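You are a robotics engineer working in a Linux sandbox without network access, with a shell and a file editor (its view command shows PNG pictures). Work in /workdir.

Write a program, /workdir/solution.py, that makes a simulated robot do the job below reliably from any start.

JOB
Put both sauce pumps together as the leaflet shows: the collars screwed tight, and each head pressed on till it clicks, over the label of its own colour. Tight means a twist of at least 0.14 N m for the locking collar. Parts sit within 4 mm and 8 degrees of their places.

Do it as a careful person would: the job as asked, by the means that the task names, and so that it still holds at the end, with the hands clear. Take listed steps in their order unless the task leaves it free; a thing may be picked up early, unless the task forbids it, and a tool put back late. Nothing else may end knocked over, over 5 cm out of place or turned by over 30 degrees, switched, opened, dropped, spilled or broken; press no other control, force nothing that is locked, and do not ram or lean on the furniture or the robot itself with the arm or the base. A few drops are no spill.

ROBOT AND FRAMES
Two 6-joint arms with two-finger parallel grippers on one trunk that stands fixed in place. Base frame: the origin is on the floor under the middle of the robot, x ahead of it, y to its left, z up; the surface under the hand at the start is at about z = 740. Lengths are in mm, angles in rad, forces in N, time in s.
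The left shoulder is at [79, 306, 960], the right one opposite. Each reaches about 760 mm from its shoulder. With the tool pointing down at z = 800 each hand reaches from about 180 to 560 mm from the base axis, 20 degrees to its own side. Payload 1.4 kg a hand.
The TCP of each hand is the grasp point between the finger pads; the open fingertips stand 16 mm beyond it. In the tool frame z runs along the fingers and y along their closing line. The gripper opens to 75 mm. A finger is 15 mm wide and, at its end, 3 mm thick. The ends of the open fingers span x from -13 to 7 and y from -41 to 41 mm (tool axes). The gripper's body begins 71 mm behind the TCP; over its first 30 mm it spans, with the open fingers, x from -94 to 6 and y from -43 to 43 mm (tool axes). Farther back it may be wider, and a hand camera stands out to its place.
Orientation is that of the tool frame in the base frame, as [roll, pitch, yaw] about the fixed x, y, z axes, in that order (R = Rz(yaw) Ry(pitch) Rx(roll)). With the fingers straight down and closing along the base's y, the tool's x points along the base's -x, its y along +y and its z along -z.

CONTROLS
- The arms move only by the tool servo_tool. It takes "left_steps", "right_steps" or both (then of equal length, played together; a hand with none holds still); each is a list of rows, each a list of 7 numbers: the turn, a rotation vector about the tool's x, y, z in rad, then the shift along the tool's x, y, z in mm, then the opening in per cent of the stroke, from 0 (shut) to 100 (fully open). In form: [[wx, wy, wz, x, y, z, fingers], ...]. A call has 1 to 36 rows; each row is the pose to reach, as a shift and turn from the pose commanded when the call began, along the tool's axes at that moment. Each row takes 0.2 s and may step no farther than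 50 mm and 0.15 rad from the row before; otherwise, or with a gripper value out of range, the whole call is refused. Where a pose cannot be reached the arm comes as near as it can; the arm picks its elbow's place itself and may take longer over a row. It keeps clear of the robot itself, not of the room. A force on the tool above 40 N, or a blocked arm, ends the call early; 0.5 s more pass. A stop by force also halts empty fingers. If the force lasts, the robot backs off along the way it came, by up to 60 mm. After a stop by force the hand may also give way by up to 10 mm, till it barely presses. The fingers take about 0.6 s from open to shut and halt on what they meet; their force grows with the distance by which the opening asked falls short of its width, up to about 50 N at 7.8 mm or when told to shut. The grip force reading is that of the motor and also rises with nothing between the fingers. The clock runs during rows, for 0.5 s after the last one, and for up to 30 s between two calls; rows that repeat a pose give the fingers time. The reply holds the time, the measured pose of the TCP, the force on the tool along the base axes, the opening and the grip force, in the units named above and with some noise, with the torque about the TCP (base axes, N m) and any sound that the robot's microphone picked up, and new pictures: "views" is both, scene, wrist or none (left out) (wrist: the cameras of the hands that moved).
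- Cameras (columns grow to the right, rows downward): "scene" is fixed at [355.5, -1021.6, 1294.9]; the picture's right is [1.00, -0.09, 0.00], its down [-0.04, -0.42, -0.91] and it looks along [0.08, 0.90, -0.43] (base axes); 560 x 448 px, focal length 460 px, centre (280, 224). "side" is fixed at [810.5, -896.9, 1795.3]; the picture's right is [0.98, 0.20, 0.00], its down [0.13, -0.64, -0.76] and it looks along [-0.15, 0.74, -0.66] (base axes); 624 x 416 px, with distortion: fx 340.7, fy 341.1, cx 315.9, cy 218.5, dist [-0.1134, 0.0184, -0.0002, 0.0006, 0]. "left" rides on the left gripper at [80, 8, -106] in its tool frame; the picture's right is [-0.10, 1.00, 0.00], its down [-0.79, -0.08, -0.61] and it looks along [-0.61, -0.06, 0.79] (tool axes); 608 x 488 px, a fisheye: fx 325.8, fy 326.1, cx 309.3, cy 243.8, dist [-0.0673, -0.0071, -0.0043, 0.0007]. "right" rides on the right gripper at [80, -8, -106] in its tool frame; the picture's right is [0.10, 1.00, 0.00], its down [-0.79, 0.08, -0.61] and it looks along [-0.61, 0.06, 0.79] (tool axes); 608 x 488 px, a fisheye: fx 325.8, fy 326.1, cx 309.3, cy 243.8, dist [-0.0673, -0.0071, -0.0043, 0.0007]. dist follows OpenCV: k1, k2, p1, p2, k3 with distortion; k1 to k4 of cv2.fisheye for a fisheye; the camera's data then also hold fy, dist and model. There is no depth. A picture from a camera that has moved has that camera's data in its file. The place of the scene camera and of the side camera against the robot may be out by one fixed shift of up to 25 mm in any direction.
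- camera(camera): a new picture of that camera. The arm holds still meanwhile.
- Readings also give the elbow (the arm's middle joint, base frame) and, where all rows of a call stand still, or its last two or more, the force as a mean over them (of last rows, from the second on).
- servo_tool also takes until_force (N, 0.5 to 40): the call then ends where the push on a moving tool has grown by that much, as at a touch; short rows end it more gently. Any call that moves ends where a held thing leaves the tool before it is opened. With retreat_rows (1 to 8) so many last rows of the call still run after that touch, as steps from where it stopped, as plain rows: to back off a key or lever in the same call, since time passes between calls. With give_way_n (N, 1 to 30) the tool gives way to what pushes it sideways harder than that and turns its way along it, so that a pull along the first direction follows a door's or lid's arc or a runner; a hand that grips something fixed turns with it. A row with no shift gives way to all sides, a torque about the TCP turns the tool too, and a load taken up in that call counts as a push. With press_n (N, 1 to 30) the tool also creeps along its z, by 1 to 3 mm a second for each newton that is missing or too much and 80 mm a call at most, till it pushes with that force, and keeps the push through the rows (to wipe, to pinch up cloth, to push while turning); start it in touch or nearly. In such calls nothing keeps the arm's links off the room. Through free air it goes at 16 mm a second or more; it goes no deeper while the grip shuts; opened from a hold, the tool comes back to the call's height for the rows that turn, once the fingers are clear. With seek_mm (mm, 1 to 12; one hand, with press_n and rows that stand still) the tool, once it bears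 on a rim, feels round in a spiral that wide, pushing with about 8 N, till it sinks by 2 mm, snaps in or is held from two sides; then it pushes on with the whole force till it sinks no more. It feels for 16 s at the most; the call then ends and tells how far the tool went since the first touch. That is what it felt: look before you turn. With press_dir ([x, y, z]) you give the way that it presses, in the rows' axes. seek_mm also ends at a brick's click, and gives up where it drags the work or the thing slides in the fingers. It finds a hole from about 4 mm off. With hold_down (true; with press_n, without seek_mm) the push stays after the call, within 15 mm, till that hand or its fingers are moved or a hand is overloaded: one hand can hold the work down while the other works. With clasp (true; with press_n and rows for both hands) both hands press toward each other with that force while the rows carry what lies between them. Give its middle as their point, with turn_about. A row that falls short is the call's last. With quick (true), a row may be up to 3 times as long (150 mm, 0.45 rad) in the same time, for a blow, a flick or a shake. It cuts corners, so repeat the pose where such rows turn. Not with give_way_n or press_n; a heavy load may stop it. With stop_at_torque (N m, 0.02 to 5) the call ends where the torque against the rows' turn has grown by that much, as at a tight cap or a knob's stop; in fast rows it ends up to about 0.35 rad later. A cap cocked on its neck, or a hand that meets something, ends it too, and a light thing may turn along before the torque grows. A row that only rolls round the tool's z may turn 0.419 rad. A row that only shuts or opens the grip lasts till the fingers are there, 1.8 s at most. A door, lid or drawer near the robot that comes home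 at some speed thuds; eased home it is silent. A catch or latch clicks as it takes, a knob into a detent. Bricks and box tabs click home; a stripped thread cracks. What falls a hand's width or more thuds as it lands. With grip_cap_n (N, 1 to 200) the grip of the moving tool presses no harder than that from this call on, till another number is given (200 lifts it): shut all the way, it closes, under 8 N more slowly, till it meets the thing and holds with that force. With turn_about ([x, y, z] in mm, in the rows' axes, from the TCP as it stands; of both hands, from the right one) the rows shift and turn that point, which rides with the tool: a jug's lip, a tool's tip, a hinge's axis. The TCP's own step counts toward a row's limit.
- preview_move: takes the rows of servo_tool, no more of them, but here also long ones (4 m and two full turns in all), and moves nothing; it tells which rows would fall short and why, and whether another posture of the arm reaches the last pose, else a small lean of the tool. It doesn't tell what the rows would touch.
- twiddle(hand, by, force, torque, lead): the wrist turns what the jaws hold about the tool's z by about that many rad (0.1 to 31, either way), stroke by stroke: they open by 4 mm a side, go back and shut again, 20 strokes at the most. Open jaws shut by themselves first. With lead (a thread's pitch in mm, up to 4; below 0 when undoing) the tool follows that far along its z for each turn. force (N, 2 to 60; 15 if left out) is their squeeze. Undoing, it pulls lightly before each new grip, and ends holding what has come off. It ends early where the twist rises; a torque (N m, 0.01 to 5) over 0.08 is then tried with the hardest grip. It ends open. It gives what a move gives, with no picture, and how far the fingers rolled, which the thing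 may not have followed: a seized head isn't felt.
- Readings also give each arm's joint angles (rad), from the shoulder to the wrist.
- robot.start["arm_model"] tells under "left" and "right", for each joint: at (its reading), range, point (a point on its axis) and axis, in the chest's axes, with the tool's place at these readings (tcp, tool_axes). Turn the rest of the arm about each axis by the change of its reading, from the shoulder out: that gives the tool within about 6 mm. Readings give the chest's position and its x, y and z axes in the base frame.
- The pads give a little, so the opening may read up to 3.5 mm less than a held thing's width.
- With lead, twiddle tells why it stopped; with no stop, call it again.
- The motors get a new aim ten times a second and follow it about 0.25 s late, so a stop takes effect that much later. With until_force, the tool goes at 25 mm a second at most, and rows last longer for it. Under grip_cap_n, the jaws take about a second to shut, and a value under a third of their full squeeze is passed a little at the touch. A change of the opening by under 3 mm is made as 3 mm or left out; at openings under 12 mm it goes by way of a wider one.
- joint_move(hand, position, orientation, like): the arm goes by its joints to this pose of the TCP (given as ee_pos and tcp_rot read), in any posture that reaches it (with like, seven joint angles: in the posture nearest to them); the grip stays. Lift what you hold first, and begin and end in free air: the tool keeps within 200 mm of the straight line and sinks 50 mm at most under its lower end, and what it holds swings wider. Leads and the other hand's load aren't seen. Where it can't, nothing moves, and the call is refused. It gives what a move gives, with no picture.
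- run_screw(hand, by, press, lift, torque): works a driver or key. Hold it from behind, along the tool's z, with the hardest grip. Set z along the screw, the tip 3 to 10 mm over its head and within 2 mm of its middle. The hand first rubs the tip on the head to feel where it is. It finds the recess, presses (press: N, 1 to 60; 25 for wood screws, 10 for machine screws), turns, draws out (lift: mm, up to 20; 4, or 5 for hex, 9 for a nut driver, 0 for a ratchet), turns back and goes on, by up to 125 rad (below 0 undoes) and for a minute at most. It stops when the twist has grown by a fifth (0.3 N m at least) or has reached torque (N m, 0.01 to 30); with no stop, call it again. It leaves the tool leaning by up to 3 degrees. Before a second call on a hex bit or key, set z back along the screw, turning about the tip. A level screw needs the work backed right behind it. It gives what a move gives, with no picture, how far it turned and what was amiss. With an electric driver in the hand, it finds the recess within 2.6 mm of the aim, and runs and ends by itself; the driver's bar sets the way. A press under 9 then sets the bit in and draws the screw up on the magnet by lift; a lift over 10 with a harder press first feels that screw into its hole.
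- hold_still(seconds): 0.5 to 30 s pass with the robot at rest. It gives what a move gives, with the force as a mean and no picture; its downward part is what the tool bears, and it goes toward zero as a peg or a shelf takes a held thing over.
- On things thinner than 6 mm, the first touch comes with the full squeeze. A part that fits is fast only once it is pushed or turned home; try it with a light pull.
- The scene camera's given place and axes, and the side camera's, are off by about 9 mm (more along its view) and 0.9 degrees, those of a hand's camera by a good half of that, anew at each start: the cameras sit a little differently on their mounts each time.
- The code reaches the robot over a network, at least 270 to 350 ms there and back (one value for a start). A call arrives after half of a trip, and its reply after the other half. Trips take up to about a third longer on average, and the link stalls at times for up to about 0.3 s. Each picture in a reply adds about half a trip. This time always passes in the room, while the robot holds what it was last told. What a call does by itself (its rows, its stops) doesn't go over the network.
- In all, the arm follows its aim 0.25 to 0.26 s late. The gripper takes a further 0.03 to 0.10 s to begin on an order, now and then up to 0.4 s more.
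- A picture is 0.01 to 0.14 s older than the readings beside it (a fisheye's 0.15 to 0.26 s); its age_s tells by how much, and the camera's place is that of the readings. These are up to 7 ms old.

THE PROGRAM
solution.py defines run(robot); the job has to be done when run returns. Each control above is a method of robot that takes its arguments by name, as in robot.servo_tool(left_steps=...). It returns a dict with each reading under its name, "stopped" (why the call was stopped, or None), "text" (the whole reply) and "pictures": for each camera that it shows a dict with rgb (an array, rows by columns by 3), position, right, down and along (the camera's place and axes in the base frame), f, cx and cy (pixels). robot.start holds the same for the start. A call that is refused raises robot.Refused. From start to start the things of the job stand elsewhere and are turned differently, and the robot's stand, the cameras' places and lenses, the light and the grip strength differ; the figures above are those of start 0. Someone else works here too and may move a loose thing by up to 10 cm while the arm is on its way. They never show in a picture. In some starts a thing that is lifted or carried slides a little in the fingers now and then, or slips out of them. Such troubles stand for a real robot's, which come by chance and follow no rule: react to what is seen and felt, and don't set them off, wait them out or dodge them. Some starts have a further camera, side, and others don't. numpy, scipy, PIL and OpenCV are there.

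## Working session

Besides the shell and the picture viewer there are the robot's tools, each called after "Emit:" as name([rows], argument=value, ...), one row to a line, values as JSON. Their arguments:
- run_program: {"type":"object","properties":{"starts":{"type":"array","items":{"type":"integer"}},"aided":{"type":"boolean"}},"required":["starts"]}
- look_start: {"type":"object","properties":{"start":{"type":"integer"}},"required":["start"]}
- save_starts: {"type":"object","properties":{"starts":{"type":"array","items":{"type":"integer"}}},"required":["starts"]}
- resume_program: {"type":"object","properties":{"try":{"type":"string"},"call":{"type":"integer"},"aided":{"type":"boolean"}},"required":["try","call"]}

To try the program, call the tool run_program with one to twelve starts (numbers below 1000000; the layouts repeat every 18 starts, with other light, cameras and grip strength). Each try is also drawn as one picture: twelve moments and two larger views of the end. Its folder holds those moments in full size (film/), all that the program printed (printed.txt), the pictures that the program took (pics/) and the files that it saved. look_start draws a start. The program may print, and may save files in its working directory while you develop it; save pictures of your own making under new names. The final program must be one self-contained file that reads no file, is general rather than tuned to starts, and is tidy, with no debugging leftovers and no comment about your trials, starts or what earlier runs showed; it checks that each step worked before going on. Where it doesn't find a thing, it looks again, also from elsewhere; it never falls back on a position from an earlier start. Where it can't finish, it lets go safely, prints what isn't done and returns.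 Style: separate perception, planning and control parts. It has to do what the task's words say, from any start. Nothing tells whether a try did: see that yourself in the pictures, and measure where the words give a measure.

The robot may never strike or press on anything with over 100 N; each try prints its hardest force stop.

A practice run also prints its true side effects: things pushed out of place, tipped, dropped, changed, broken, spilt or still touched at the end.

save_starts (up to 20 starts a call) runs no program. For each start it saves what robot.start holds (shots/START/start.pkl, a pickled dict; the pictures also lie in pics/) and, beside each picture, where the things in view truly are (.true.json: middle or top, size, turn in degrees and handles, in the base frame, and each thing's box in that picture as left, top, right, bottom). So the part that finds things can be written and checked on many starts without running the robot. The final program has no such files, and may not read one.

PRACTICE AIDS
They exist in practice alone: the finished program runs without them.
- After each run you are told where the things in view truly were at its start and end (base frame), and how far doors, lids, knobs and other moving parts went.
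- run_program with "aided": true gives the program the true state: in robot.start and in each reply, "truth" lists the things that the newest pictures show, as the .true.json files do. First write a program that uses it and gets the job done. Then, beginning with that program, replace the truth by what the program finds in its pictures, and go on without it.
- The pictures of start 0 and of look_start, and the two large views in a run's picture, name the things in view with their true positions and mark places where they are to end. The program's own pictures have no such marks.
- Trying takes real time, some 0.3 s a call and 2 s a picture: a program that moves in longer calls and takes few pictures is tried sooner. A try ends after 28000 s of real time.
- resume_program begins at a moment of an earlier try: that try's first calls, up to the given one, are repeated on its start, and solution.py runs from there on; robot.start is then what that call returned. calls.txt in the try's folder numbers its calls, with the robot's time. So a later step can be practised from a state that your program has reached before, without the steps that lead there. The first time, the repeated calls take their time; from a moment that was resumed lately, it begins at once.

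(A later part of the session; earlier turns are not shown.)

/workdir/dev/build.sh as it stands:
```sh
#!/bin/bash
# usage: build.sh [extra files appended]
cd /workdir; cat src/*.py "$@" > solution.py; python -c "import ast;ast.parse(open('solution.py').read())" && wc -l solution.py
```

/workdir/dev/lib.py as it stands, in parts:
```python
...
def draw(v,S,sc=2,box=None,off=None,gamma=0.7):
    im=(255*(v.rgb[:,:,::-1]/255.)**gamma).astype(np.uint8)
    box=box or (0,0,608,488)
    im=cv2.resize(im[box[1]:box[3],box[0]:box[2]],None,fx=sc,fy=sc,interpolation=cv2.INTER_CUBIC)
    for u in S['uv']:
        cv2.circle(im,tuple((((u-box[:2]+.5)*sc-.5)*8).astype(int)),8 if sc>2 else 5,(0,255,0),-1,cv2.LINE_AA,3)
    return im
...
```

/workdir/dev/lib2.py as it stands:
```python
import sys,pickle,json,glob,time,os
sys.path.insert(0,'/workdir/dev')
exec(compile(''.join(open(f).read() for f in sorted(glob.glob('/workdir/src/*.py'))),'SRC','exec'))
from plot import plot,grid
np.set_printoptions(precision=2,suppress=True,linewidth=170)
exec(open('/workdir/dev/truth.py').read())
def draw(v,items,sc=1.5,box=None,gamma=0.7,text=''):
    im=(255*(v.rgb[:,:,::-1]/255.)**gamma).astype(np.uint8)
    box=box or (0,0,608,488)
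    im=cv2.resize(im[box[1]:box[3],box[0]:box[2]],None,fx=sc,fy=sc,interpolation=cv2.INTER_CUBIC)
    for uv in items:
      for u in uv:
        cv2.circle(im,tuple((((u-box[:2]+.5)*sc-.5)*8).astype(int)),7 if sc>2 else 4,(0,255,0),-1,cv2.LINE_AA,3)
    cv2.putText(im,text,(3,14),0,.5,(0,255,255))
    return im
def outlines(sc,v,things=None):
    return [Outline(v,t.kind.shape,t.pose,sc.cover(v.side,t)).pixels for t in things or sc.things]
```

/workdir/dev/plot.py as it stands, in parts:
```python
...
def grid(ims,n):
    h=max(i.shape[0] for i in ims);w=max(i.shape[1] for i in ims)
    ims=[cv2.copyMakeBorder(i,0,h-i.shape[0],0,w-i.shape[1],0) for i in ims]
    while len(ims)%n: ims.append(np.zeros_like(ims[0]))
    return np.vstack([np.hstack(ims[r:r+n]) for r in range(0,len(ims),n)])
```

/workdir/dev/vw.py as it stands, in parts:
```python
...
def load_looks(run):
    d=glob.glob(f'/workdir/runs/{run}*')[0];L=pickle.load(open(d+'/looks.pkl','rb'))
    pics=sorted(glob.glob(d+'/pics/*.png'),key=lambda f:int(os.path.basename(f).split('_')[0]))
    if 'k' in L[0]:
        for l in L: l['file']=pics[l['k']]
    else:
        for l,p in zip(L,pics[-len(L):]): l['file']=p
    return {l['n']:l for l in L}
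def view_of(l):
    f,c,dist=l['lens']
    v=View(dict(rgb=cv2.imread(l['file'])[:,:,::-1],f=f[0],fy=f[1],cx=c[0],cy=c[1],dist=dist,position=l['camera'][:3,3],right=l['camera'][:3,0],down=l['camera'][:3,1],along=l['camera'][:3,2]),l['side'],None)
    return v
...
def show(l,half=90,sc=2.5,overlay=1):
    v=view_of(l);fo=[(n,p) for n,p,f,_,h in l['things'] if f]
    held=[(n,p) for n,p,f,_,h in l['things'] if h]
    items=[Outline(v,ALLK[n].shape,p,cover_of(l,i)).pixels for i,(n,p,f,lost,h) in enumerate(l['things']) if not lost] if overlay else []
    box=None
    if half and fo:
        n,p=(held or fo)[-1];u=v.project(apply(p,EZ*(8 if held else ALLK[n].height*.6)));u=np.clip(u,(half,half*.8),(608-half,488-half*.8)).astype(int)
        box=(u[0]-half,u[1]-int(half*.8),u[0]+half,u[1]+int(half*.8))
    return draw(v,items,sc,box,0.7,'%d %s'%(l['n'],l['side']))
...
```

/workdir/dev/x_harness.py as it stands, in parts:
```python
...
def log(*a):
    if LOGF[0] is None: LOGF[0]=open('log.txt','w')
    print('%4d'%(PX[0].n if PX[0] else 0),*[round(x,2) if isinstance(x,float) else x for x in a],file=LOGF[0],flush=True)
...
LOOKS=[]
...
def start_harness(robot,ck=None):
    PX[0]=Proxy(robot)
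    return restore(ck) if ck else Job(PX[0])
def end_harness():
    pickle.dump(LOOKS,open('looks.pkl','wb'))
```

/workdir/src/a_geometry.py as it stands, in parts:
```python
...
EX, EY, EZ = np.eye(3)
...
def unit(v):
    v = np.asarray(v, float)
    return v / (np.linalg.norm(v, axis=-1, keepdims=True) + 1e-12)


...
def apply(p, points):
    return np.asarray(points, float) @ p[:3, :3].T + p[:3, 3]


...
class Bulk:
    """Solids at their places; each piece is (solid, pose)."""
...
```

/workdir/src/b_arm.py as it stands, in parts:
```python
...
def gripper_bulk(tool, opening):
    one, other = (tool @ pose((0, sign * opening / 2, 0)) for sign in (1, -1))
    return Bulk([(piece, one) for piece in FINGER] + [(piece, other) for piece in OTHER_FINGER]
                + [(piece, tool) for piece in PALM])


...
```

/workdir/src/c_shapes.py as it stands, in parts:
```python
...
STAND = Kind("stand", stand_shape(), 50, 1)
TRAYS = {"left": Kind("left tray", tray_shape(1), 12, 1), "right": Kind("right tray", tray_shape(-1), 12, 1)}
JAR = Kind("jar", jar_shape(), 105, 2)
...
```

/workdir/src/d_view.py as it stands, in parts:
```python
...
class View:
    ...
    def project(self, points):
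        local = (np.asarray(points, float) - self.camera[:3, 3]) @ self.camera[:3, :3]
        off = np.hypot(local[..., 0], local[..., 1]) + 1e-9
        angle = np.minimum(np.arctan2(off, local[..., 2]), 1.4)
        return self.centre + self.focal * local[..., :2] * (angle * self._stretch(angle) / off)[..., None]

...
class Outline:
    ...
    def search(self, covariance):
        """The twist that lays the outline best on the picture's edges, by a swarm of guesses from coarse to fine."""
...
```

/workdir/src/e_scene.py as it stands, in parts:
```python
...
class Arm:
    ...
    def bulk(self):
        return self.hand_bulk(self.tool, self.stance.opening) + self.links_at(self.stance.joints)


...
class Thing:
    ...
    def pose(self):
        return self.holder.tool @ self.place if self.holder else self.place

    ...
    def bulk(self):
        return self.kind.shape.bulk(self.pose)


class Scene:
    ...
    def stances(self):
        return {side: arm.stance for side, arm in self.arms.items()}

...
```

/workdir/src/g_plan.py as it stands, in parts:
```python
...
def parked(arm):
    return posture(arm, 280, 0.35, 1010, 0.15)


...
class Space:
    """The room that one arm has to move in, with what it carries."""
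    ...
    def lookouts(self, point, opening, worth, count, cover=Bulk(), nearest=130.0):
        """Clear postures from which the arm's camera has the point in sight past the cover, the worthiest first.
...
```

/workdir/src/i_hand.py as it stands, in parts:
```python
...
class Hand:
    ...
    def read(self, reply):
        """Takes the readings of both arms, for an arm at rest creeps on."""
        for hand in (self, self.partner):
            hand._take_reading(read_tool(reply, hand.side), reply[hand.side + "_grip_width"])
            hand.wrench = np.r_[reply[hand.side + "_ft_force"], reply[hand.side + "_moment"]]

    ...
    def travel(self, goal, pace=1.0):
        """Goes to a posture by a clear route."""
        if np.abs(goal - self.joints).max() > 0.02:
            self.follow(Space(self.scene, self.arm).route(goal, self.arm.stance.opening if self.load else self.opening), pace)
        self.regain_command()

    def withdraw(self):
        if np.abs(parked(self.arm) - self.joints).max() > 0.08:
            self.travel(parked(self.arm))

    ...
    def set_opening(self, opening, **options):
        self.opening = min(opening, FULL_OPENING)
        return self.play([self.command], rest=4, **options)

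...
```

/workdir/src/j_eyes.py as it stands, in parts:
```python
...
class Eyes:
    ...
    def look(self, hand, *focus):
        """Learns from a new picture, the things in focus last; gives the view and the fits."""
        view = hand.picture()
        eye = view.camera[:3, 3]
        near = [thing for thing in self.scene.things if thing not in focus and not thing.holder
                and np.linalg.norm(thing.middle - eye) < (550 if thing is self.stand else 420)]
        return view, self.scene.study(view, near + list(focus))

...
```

```bash
cd /workdir; cat runs/014_start0/log.txt | cut -c1-170 | grep -v '\^\^'
```

```text
  95 PICK lid left at [350. 399. 744.] pitch -0 cost 0.7 h 6
  98   look l *lid:0.75/134
 100   look l *lid:0.82/200
 102   look l *lid:0.84/209
 103  gripped 57.5 24.3 place [-0. -0. 22.] F [ 0.1 -0.1  4.5] M [-0.15 -0.04  0.06]
 105   look l *lid:0.82/188
 108   look r *jar:0.76/86 *lid:0.49/83
 109   look l stand:0.48/86 *jar:0.42/33 *lid:0.60/188
 109  measured off [-2.8 -1.4 10.3] rot [0.6 0.6 0.4] sd [0.31 0.34 0.37] supp z 746.5 tilt 0.2
 110  lowered 7 off [-0.4 -0.4  6.6] rot [0.2 0.3 0. ] F [ 0.4 -2.8 -0.5] M [0.02 0.02 0.02]
 112  aimed off [ 0.6 -0.   2.2] rot [ 0.3  0.4 -0.4] at mouth [0.26 0.51]
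 113   look r *jar:0.80/62 *lid:0.57/82
 114   look l jar:0.35/146 *jar:0.73/27 *lid:0.59/188
 114  measured off [-0.1 -0.9  0.6] rot [ 0.3  0.5 -0.8] sd [0.26 0.3  0.31] supp z 746.6 tilt 0.2
 124  aimed off [-1.2  1.9  2.4] rot [ 0.1  0.6 -0.1] at mouth [-1.54  2.45]
 125  dipped 7.86 off [-2.9  3.5 -3.3] rot [ 0.9  1.2 -0.2] at mouth [-2.38  2.65] F [-0.2 -1.2  4.6] M [-0.09  0.14  0.06]
 126   look r *jar:0.77/66 *lid:0.57/64
 127   look l jar:0.36/148 *jar:0.00/0 *lid:0.63/189
 127  measured off [-3.3  1.8 -4.4] rot [ 0.9  1.1 -0.7] sd [0.4  0.66 0.41] supp z 746.6 tilt 0.3
 131   look r *jar:0.80/57 *lid:0.33/70
 132   look l *jar:0.86/11 *lid:0.68/195
 132  measured off [-2.3  1.7 -2.6] rot [ 0.9  4.  -0.4] sd [0.3  0.51 0.38] supp z 746.0 tilt 0.4
 133 CHECKPOINT lidyellow t 256.0
 133 PICK lid right at [ 328. -358.  744.] pitch -0 cost 0.6 h 6
 136   look r *lid:0.57/133
 138   look r *lid:0.65/200
 141   look r *lid:0.66/208
 144  gripped 57.5 24.8 place [-0.9  0.  21.7] F [ 1.2 -0.1  3.9] M [-0.12  0.12 -0.01]
 146   look r *lid:0.62/185
 150   look l jar:0.47/51 lid:0.30/67 *jar:0.75/60 *lid:0.35/73
 151   look r *jar:0.00/0 *lid:0.69/189
 151  measured off [-2.5 -0.2 10.9] rot [-1.1  0.1 -0. ] sd [0.64 0.96 0.46] supp z 746.5 tilt 1.3
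 152  lowered 7 off [-2.8 -3.3  1.5] rot [-0.9  0.5  0.1] F [ 2.6  2.9 -0.3] M [-0.06  0.02 -0.03]
 153  aimed off [1.  1.1 3.6] rot [-0.  -0.1  0.1] at mouth [0.35 0.51]
 154   look l jar:0.48/47 lid:0.42/63 *jar:0.71/45 *lid:0.60/72
 155   look r *jar:0.61/39 *lid:0.59/188
 155  measured off [-0.   3.3  2.3] rot [-0.1 -0.4  0.4] sd [0.27 0.31 0.35] supp z 746.6 tilt 1.2
 165  aimed off [1.4 0.8 2.6] rot [-0.  -0.7 -0.3] at mouth [0.95 0.42]
 166  dipped 8.09 off [ 0.4  0.6 -3.9] rot [-0.3  0.  -0.3] at mouth [1.15 1.26] F [-2.  -1.2  0.4] M [-0.04 -0.01  0.02]
 167   look l lid:0.43/61 *jar:0.58/23 *lid:0.69/41
 168   look r *jar:0.91/11 *lid:0.70/189
 168  measured off [-0.7  1.4 -4.1] rot [-0.3  0.1 -0.2] sd [0.28 0.49 0.47] supp z 746.6 tilt 1.1
 172   look l lid:0.48/61 *jar:0.56/23 *lid:0.74/64
 173   look r *jar:0.94/7 *lid:0.73/200
 173  measured off [-0.5  1.3 -4.3] rot [ 0.1  0.4 -0.2] sd [0.32 0.56 0.55] supp z 746.6 tilt 1.1
 174 CHECKPOINT lidred t 330.5
 174 PICK barrel left at [503. 293. 744.] pitch 10 cost 1.1 h 91
 177   look l *barrel:0.62/94
 179   look l *barrel:0.64/119
 181   look l *barrel:0.64/140
 182 Traceback (most recent call last):
  File "solution.py", line 2049, in run
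    job.step(kind,c);checkpoint(job,kind.name+c)
  File "solution.py", line 1974, in step
    self.fitter.install(part, self.seat_for(kind, colour))
  File "solution.py", line 1925, in install
    self.pick_up(part, leg)
  File "solution.py", line 2018, in g
    r=f(self,*a,**k)
  File "solution.py", line 1849, in pick_up
    self.grip(hand, part, leg.hold)
  File "solution.py", line 2018, in g
    r=f(self,*a,**k)
  File "solution.py", line 1858, in grip
    raise Snag(f"the fingers did not close on the {part.kind.name}")
<run_path>.Snag: the fingers did not close on the barrel
```

```bash
cd /workdir && python dev/vw.py 014 179,181 110 3 01; ls runs/014_start0/film; cp v/a.jpg v/b.jpg;  python dev/vw.py 014 113,114,154,155,131,132 130 1.9 1 3
```

```text
00_87s.png
01_101s.png
02_118s.png
03_132s.png
04_154s.png
05_173s.png
06_207s.png
07_236s.png
08_264s.png
09_293s.png
10_330s.png
11_349s.png
```

View /workdir/v/b.jpg

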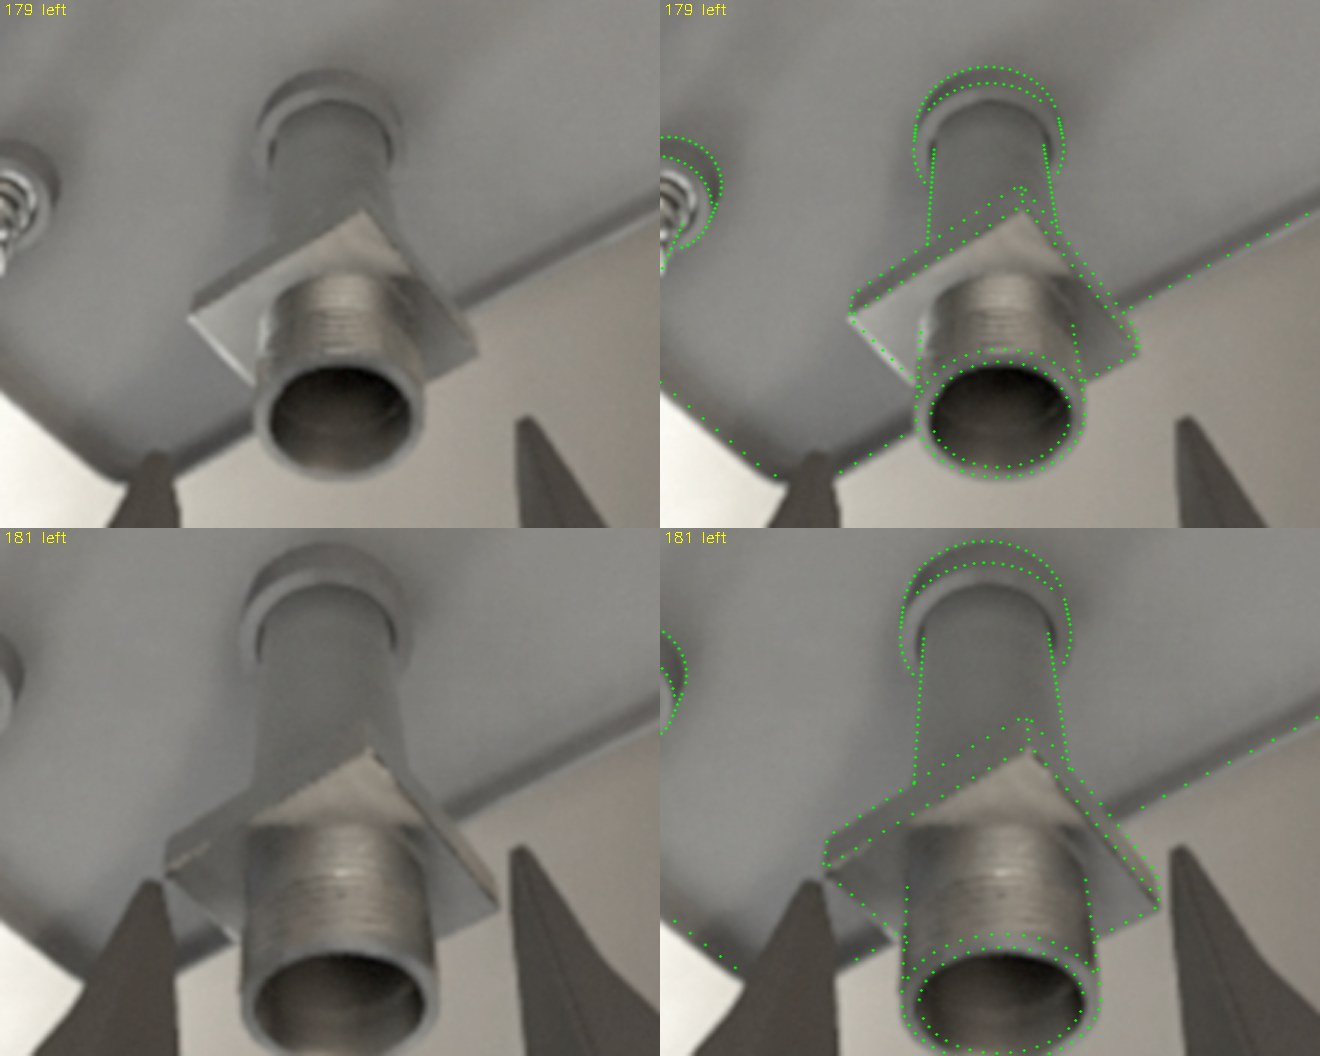

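View /workdir/v/a.jpg

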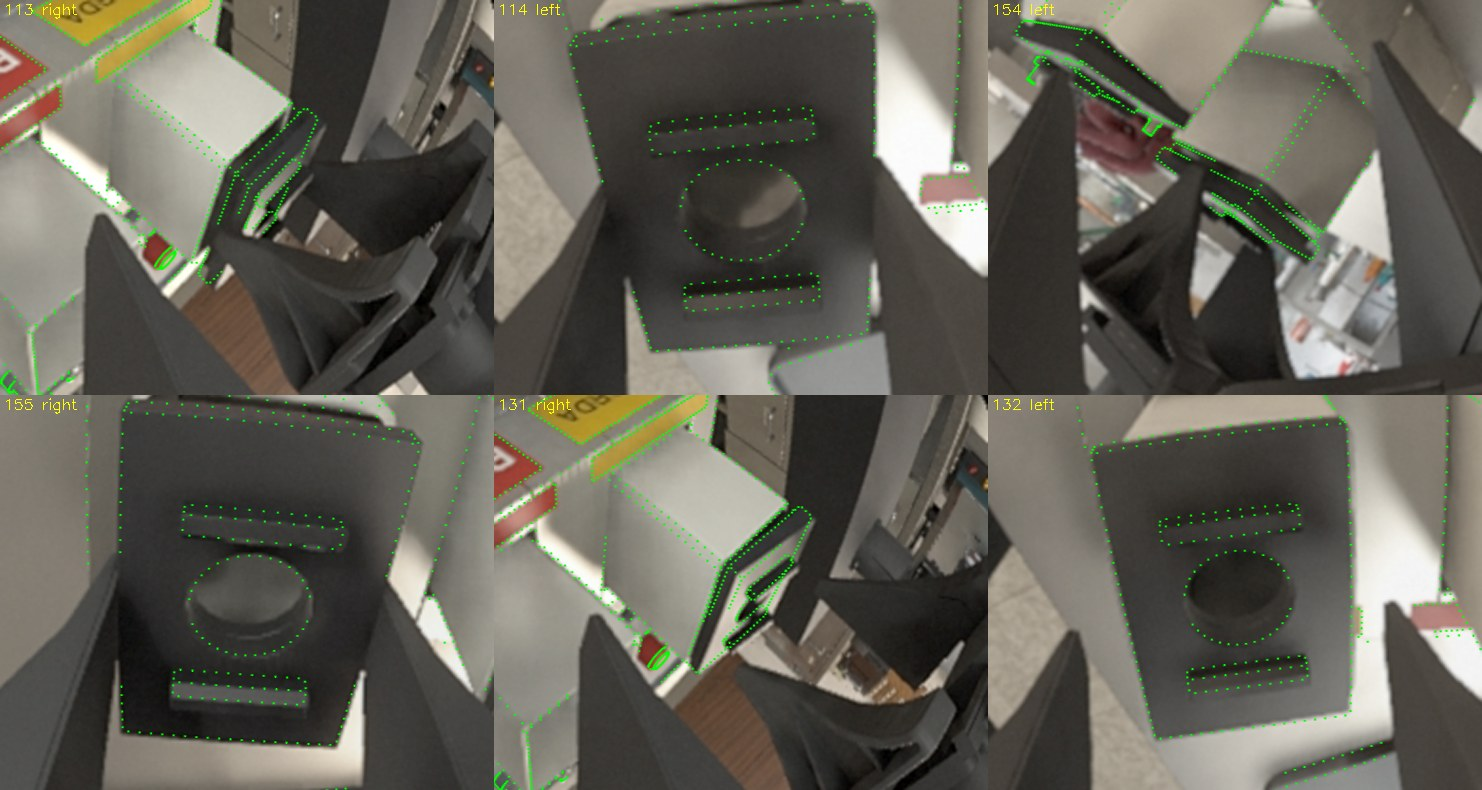

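```bash
cd /workdir && python dev/vw.py 014 108,131,150,172 62 5.5 0 2
```

```text
(no output)
```

View /workdir/v/a.jpg

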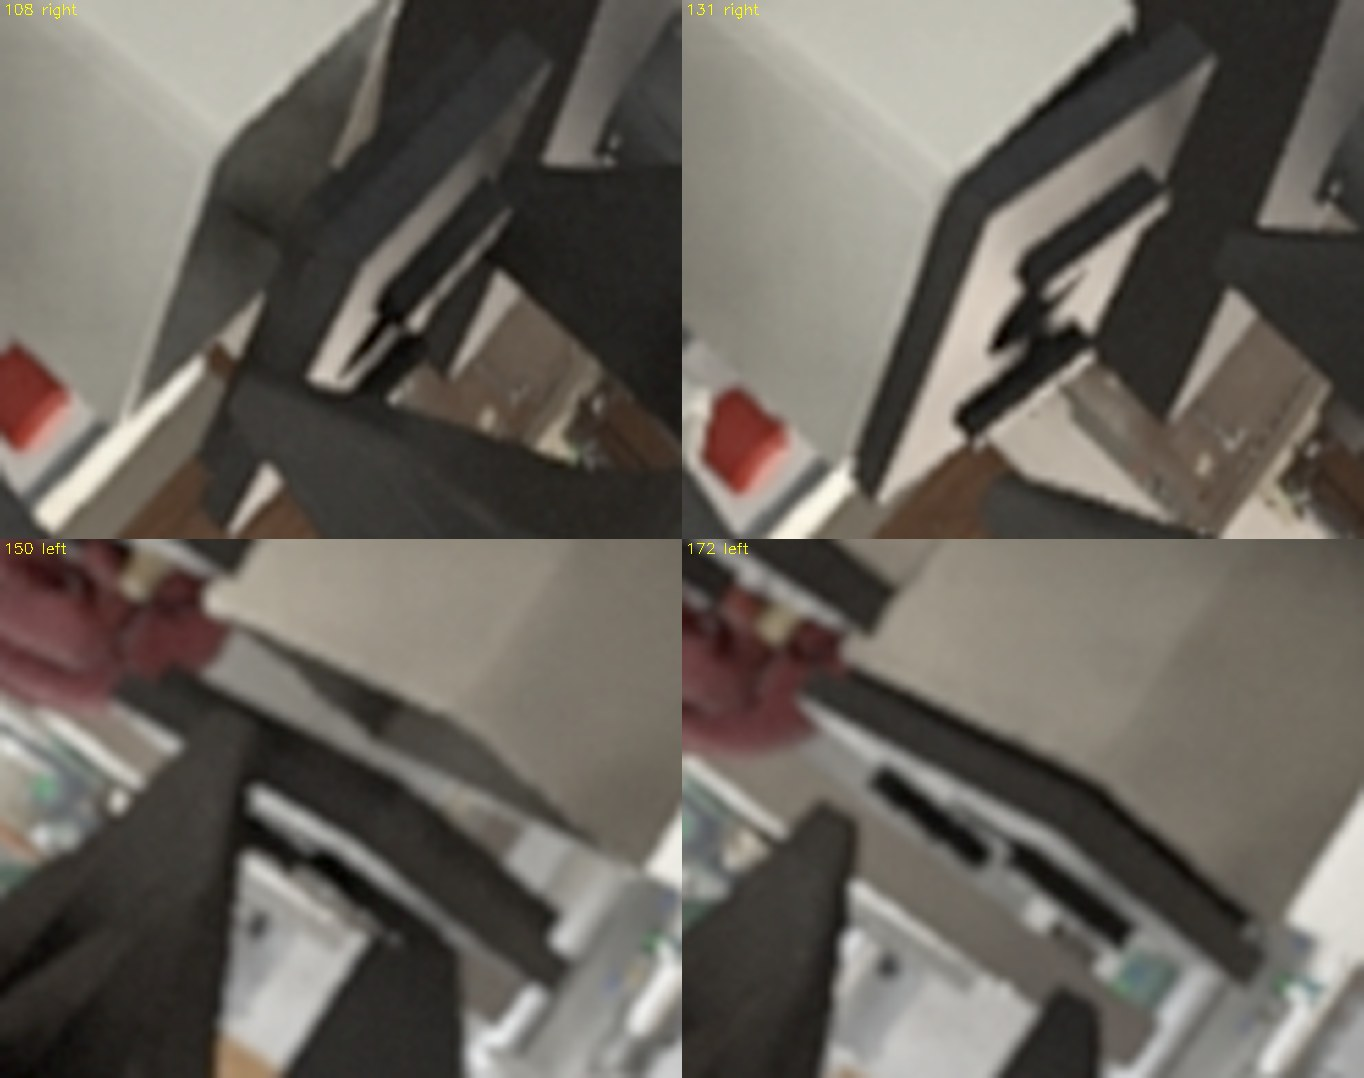

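```bash
cd /workdir && cat > dev/t27.py <<'EOF'
exec(open('/workdir/dev/vw.py').read().split("if __name__")[0])
L=load_looks(sys.argv[1]);ims=[]
for n in map(int,sys.argv[2].split(',')):
    l=L[n];v=view_of(l);o='left' if l['side']=='right' else 'right'
    t,op=l['tools'][o]
    pts=np.vstack([apply(p,s.outline) for s,p in gripper_bulk(t,op).pieces[:4]])
    u=v.project(t[:3,3]).astype(int);b=(u[0]-70,u[1]-55,u[0]+70,u[1]+55)
    ims.append(draw(v,[v.project(pts)],4.8,b,0.55,str(n)))
cv2.imwrite('v/a.jpg',grid(ims,2))
EOF
python dev/t27.py 014 108,131,150,172
```

```text
(no output)
```

View /workdir/v/a.jpg

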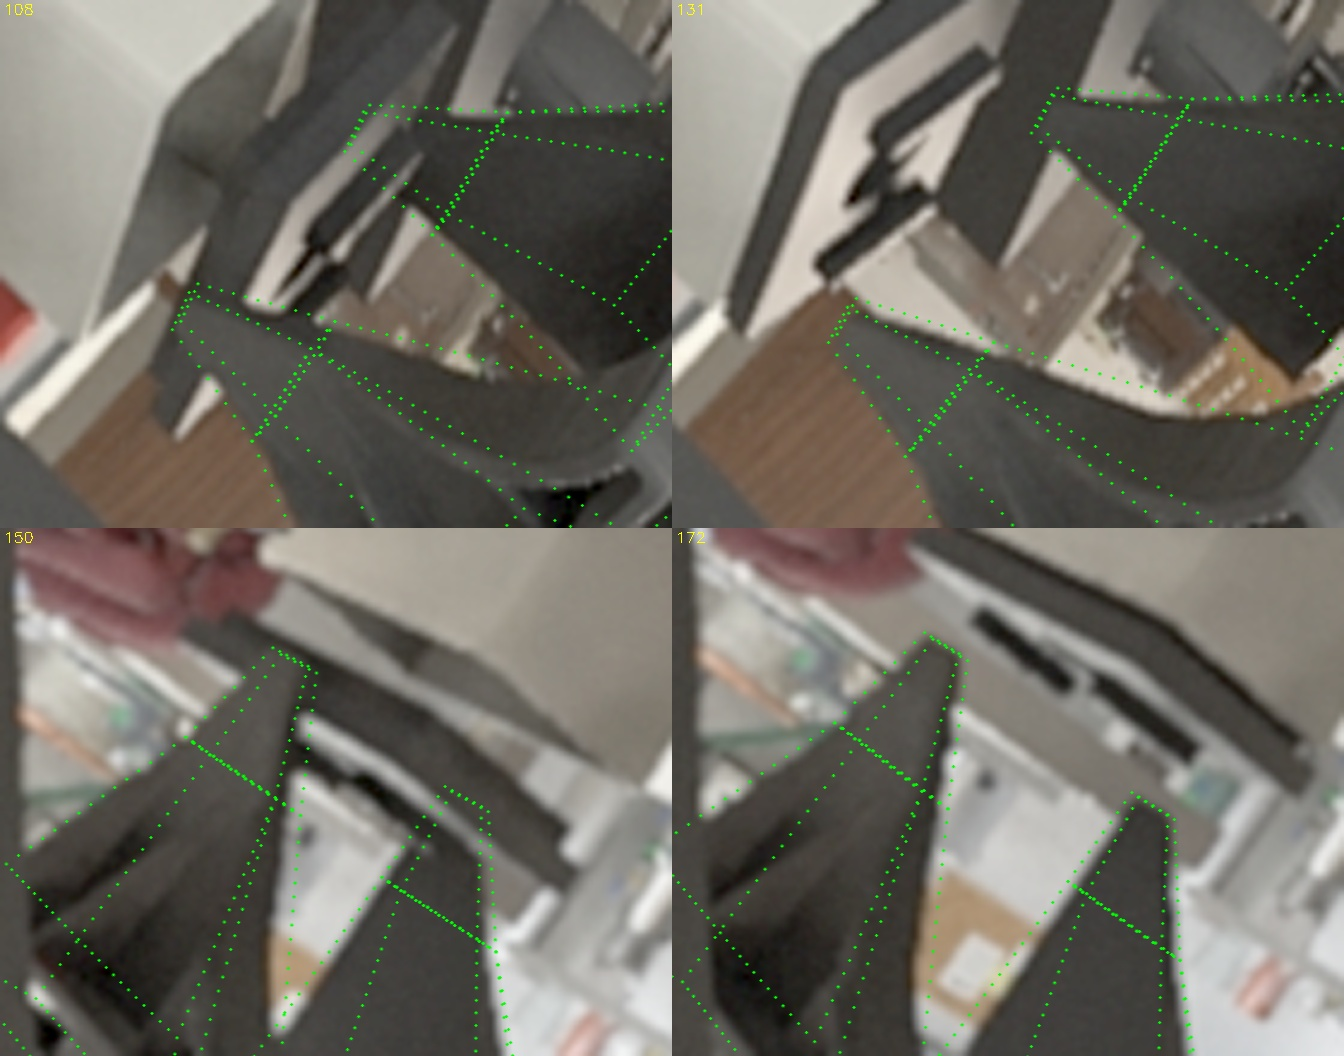

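```bash
cd /workdir && cat > dev/x_cal.py <<'EOF'
def run(robot):
    job=start_harness(robot,'/workdir/runs/013_start0/ck_95.pkl');sc=job.scene
    try:
        for side,sg in (('left',1),('right',-1)):
            hand=job.hands[side];hand.partner.withdraw();hand.travel(parked(hand.arm));hand.set_opening(75)
            for t in sc.things:
                if t.kind in TRAYS.values() or t.kind is STAND or (t.pose[1,3]*sg<0 and t.kind is not JAR): continue
                if t.kind is JAR and (t.pose[0,3]<360)!=(side=='left'): continue
                pt=apply(t.pose,EZ*t.kind.height*(.75 if t.kind.height>50 else .5))
                cover=Bulk(pc for o in sc.things if o is not t and o.kind not in TRAYS.values() for pc in o.bulk().pieces)+sc.clutter
                used=[]
                for el in (0.15,0.3,0.55,0.25,0.9):
                    def worth(o):
                        d=np.linalg.norm(o,axis=1);w=np.exp(-((o[:,2]/d-el)/.3)**2)/d**1.5
                        for u in used: w=w*(1-np.exp(-((1-unit(o)@u)/.12)))
                        return w
                    for q in Space(sc,hand.arm).lookouts(pt,75,worth,3,cover,95):
                        try: hand.travel(q)
                        except NoRoute: continue
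                        v,F=job.eyes.look(hand,t);o=v.camera[:3,3]-pt;used.append(unit(o));log('dist',np.linalg.norm(o),'el',unit(o)[2])
                        LOOKS[-1]['stances']={k:tuple(x) for k,x in v.stances.items()}
                        break
    except Exception:
        log(traceback.format_exc())
    end_harness()
EOF
dev/build.sh dev/x_harness.py dev/x_cal.py
```

```text
2068 solution.py
```

Emit:
resume_program(try="013_start0", call=95)

```text
start 0: the program ran to its end; ended at 831 s after 158 calls; force stops 0; side effects: none; picture: runs/015_start0/film.png
truly, at the start (base frame, mm): sauce pump stand middle [361.0, -27.0, 765.0], turned -18.0 degrees; sauce jar middle [498.0, 384.0, 796.0], turned -98.0 degrees; jar lid middle [350.0, 403.0, 754.0], turned -98.0 degrees; pump barrel middle [502.0, 300.0, 799.0], turned -98.0 degrees; pump spring middle [453.0, 233.0, 774.0], turned -98.0 degrees; pump piston middle [408.0, 313.0, 788.0], turned -98.0 degrees; sauce jar middle [506.0, -378.0, 796.0], turned 88.0 degrees; jar lid middle [336.0, -351.0, 754.0], turned 16.0 degrees; pump barrel middle [299.0, -495.0, 795.0], turned 175.0 degrees; pump spring middle [463.0, -240.0, 774.0], turned -90.0 degrees; pump piston middle [408.0, -313.0, 788.0], turned -90.0 degrees; locking collar middle [364.0, 250.0, 752.0], turned -8.0 degrees; yellow pump head middle [384.0, -502.0, 754.0], turned 60.0 degrees; locking collar middle [373.0, -245.0, 752.0], turned 0.0 degrees; red pump head middle [295.0, 310.0, 758.0], turned -98.0 degrees; left sauce pump tray middle [405.0, 326.0, 749.0], turned -98.0 degrees
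truly, at the end (base frame, mm): sauce pump stand middle [361.0, -27.0, 765.0], turned -18.0 degrees; sauce jar middle [312.0, -11.0, 798.0], turned 162.0 degrees; jar lid middle [350.0, 403.0, 754.0], turned -98.0 degrees; pump barrel middle [502.0, 300.0, 799.0], turned -98.0 degrees; pump spring middle [453.0, 233.0, 774.0], turned -98.0 degrees; pump piston middle [408.0, 313.0, 788.0], turned -98.0 degrees; sauce jar middle [411.0, -44.0, 798.0], turned 162.0 degrees; jar lid middle [336.0, -351.0, 754.0], turned 16.0 degrees; pump barrel middle [299.0, -495.0, 795.0], turned 175.0 degrees; pump spring middle [463.0, -240.0, 774.0], turned -90.0 degrees; pump piston middle [408.0, -313.0, 788.0], turned -90.0 degrees; locking collar middle [364.0, 250.0, 752.0], turned -8.0 degrees; yellow pump head middle [384.0, -502.0, 754.0], turned 60.0 degrees; locking collar middle [373.0, -245.0, 752.0], turned 0.0 degrees; red pump head middle [295.0, 310.0, 758.0], turned -98.0 degrees; right sauce pump tray middle [403.0, -325.0, 749.0], turned -90.0 degrees
```

```bash
cd /workdir; python - <<'EOF'
import re
o=[];last=None
for l in open('runs/015_start0/log.txt'):
    m=re.search(r'(\d+)\s+look (\w).*\*(\w+):([\d.]+)',l)
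    if m: last=m.groups()
    m=re.search(r'dist ([\d.]+) el ([\d.]+)',l)
    if m: o.append('%s %s %s q%s d%.0f e%s'%(*last,float(m[1]),m[2]))
for i in range(0,len(o),5): print(' | '.join(o[i:i+5]))
EOF
```

```text
99 l redhead q0.80 d163 e0.19 | 102 l redhead q0.75 d99 e0.44 | 105 l redhead q0.89 d97 e0.6 | 107 l redhead q0.75 d103 e0.51 | 111 l redhead q0.89 d113 e0.82
113 l jar q0.39 d157 e0.13 | 116 l jar q0.65 d158 e0.4 | 119 l jar q0.75 d110 e0.65 | 121 l jar q0.74 d175 e0.32 | 124 l jar q0.83 d171 e0.78
127 l lid q0.50 d120 e0.3 | 129 l lid q0.68 d100 e0.5 | 131 l lid q0.62 d144 e0.65 | 133 l lid q0.47 d144 e0.26 | 136 l lid q0.42 d160 e0.92
138 l barrel q0.70 d106 e0.11 | 140 l barrel q0.73 d96 e0.38 | 143 l barrel q0.46 d97 e0.66 | 146 l barrel q0.71 d101 e0.31 | 148 l barrel q0.75 d102 e0.89
150 l collar q0.82 d133 e0.33 | 152 l collar q0.83 d147 e0.3 | 154 l collar q0.73 d123 e0.5 | 157 l collar q0.67 d153 e0.48 | 161 l collar q0.73 d158 e0.93
164 l piston q0.78 d98 e0.25 | 167 l piston q0.68 d97 e0.32 | 169 l piston q0.77 d98 e0.49 | 171 l piston q0.78 d105 e0.33 | 173 l piston q0.57 d101 e0.99
176 l spring q0.63 d108 e0.11 | 178 l spring q0.74 d118 e0.27 | 180 l spring q0.84 d123 e0.46 | 183 l spring q0.72 d144 e0.3 | 185 l spring q0.69 d94 e0.91
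191 r yellowh q0.68 d172 e0.34 | 194 r yellowh q0.64 d157 e0.41 | 196 r yellowh q0.71 d155 e0.49 | 199 r yellowh q0.88 d273 e0.18 | 202 r jar q0.61 d116 e0.22
205 r jar q0.72 d194 e0.34 | 207 r jar q0.83 d149 e0.64 | 209 r jar q0.73 d199 e0.38 | 211 r jar q0.81 d102 e0.93 | 214 r lid q0.63 d133 e0.33
217 r lid q0.66 d126 e0.45 | 219 r lid q0.53 d128 e0.54 | 222 r lid q0.56 d167 e0.45 | 224 r collar q0.92 d165 e0.28 | 227 r collar q0.86 d144 e0.33
229 r collar q0.78 d125 e0.51 | 231 r collar q0.89 d167 e0.49 | 234 r piston q0.84 d100 e0.12 | 237 r piston q0.69 d99 e0.32 | 239 r piston q0.62 d100 e0.59
241 r piston q0.67 d99 e0.18 | 243 r piston q0.64 d97 e0.92 | 245 r spring q0.59 d103 e0.29 | 247 r spring q0.60 d107 e0.42 | 249 r spring q0.57 d102 e0.52
251 r spring q0.75 d114 e0.38 | 253 r spring q0.69 d100 e0.92
```

```bash
cd /workdir && sed -i 's/n,p=(held or fo)\[-1\];u=v.project(apply(p,EZ\*(8 if held else ALLK\[n\].height\*.6)))/n,p=(held or fo)[-1];u=v.project(apply(p,EZ*(8 if held else ALLK[n].height*float(os.environ.get("ZF",.6)))))/' dev/vw.py; python dev/vw.py 015 127,129,214,217 125 2.7 1 2; cp v/a.jpg v/b.jpg; ZF=.78 python dev/vw.py 015 138,140,146,143 125 2.7 1 2
```

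```text
(no output)
```

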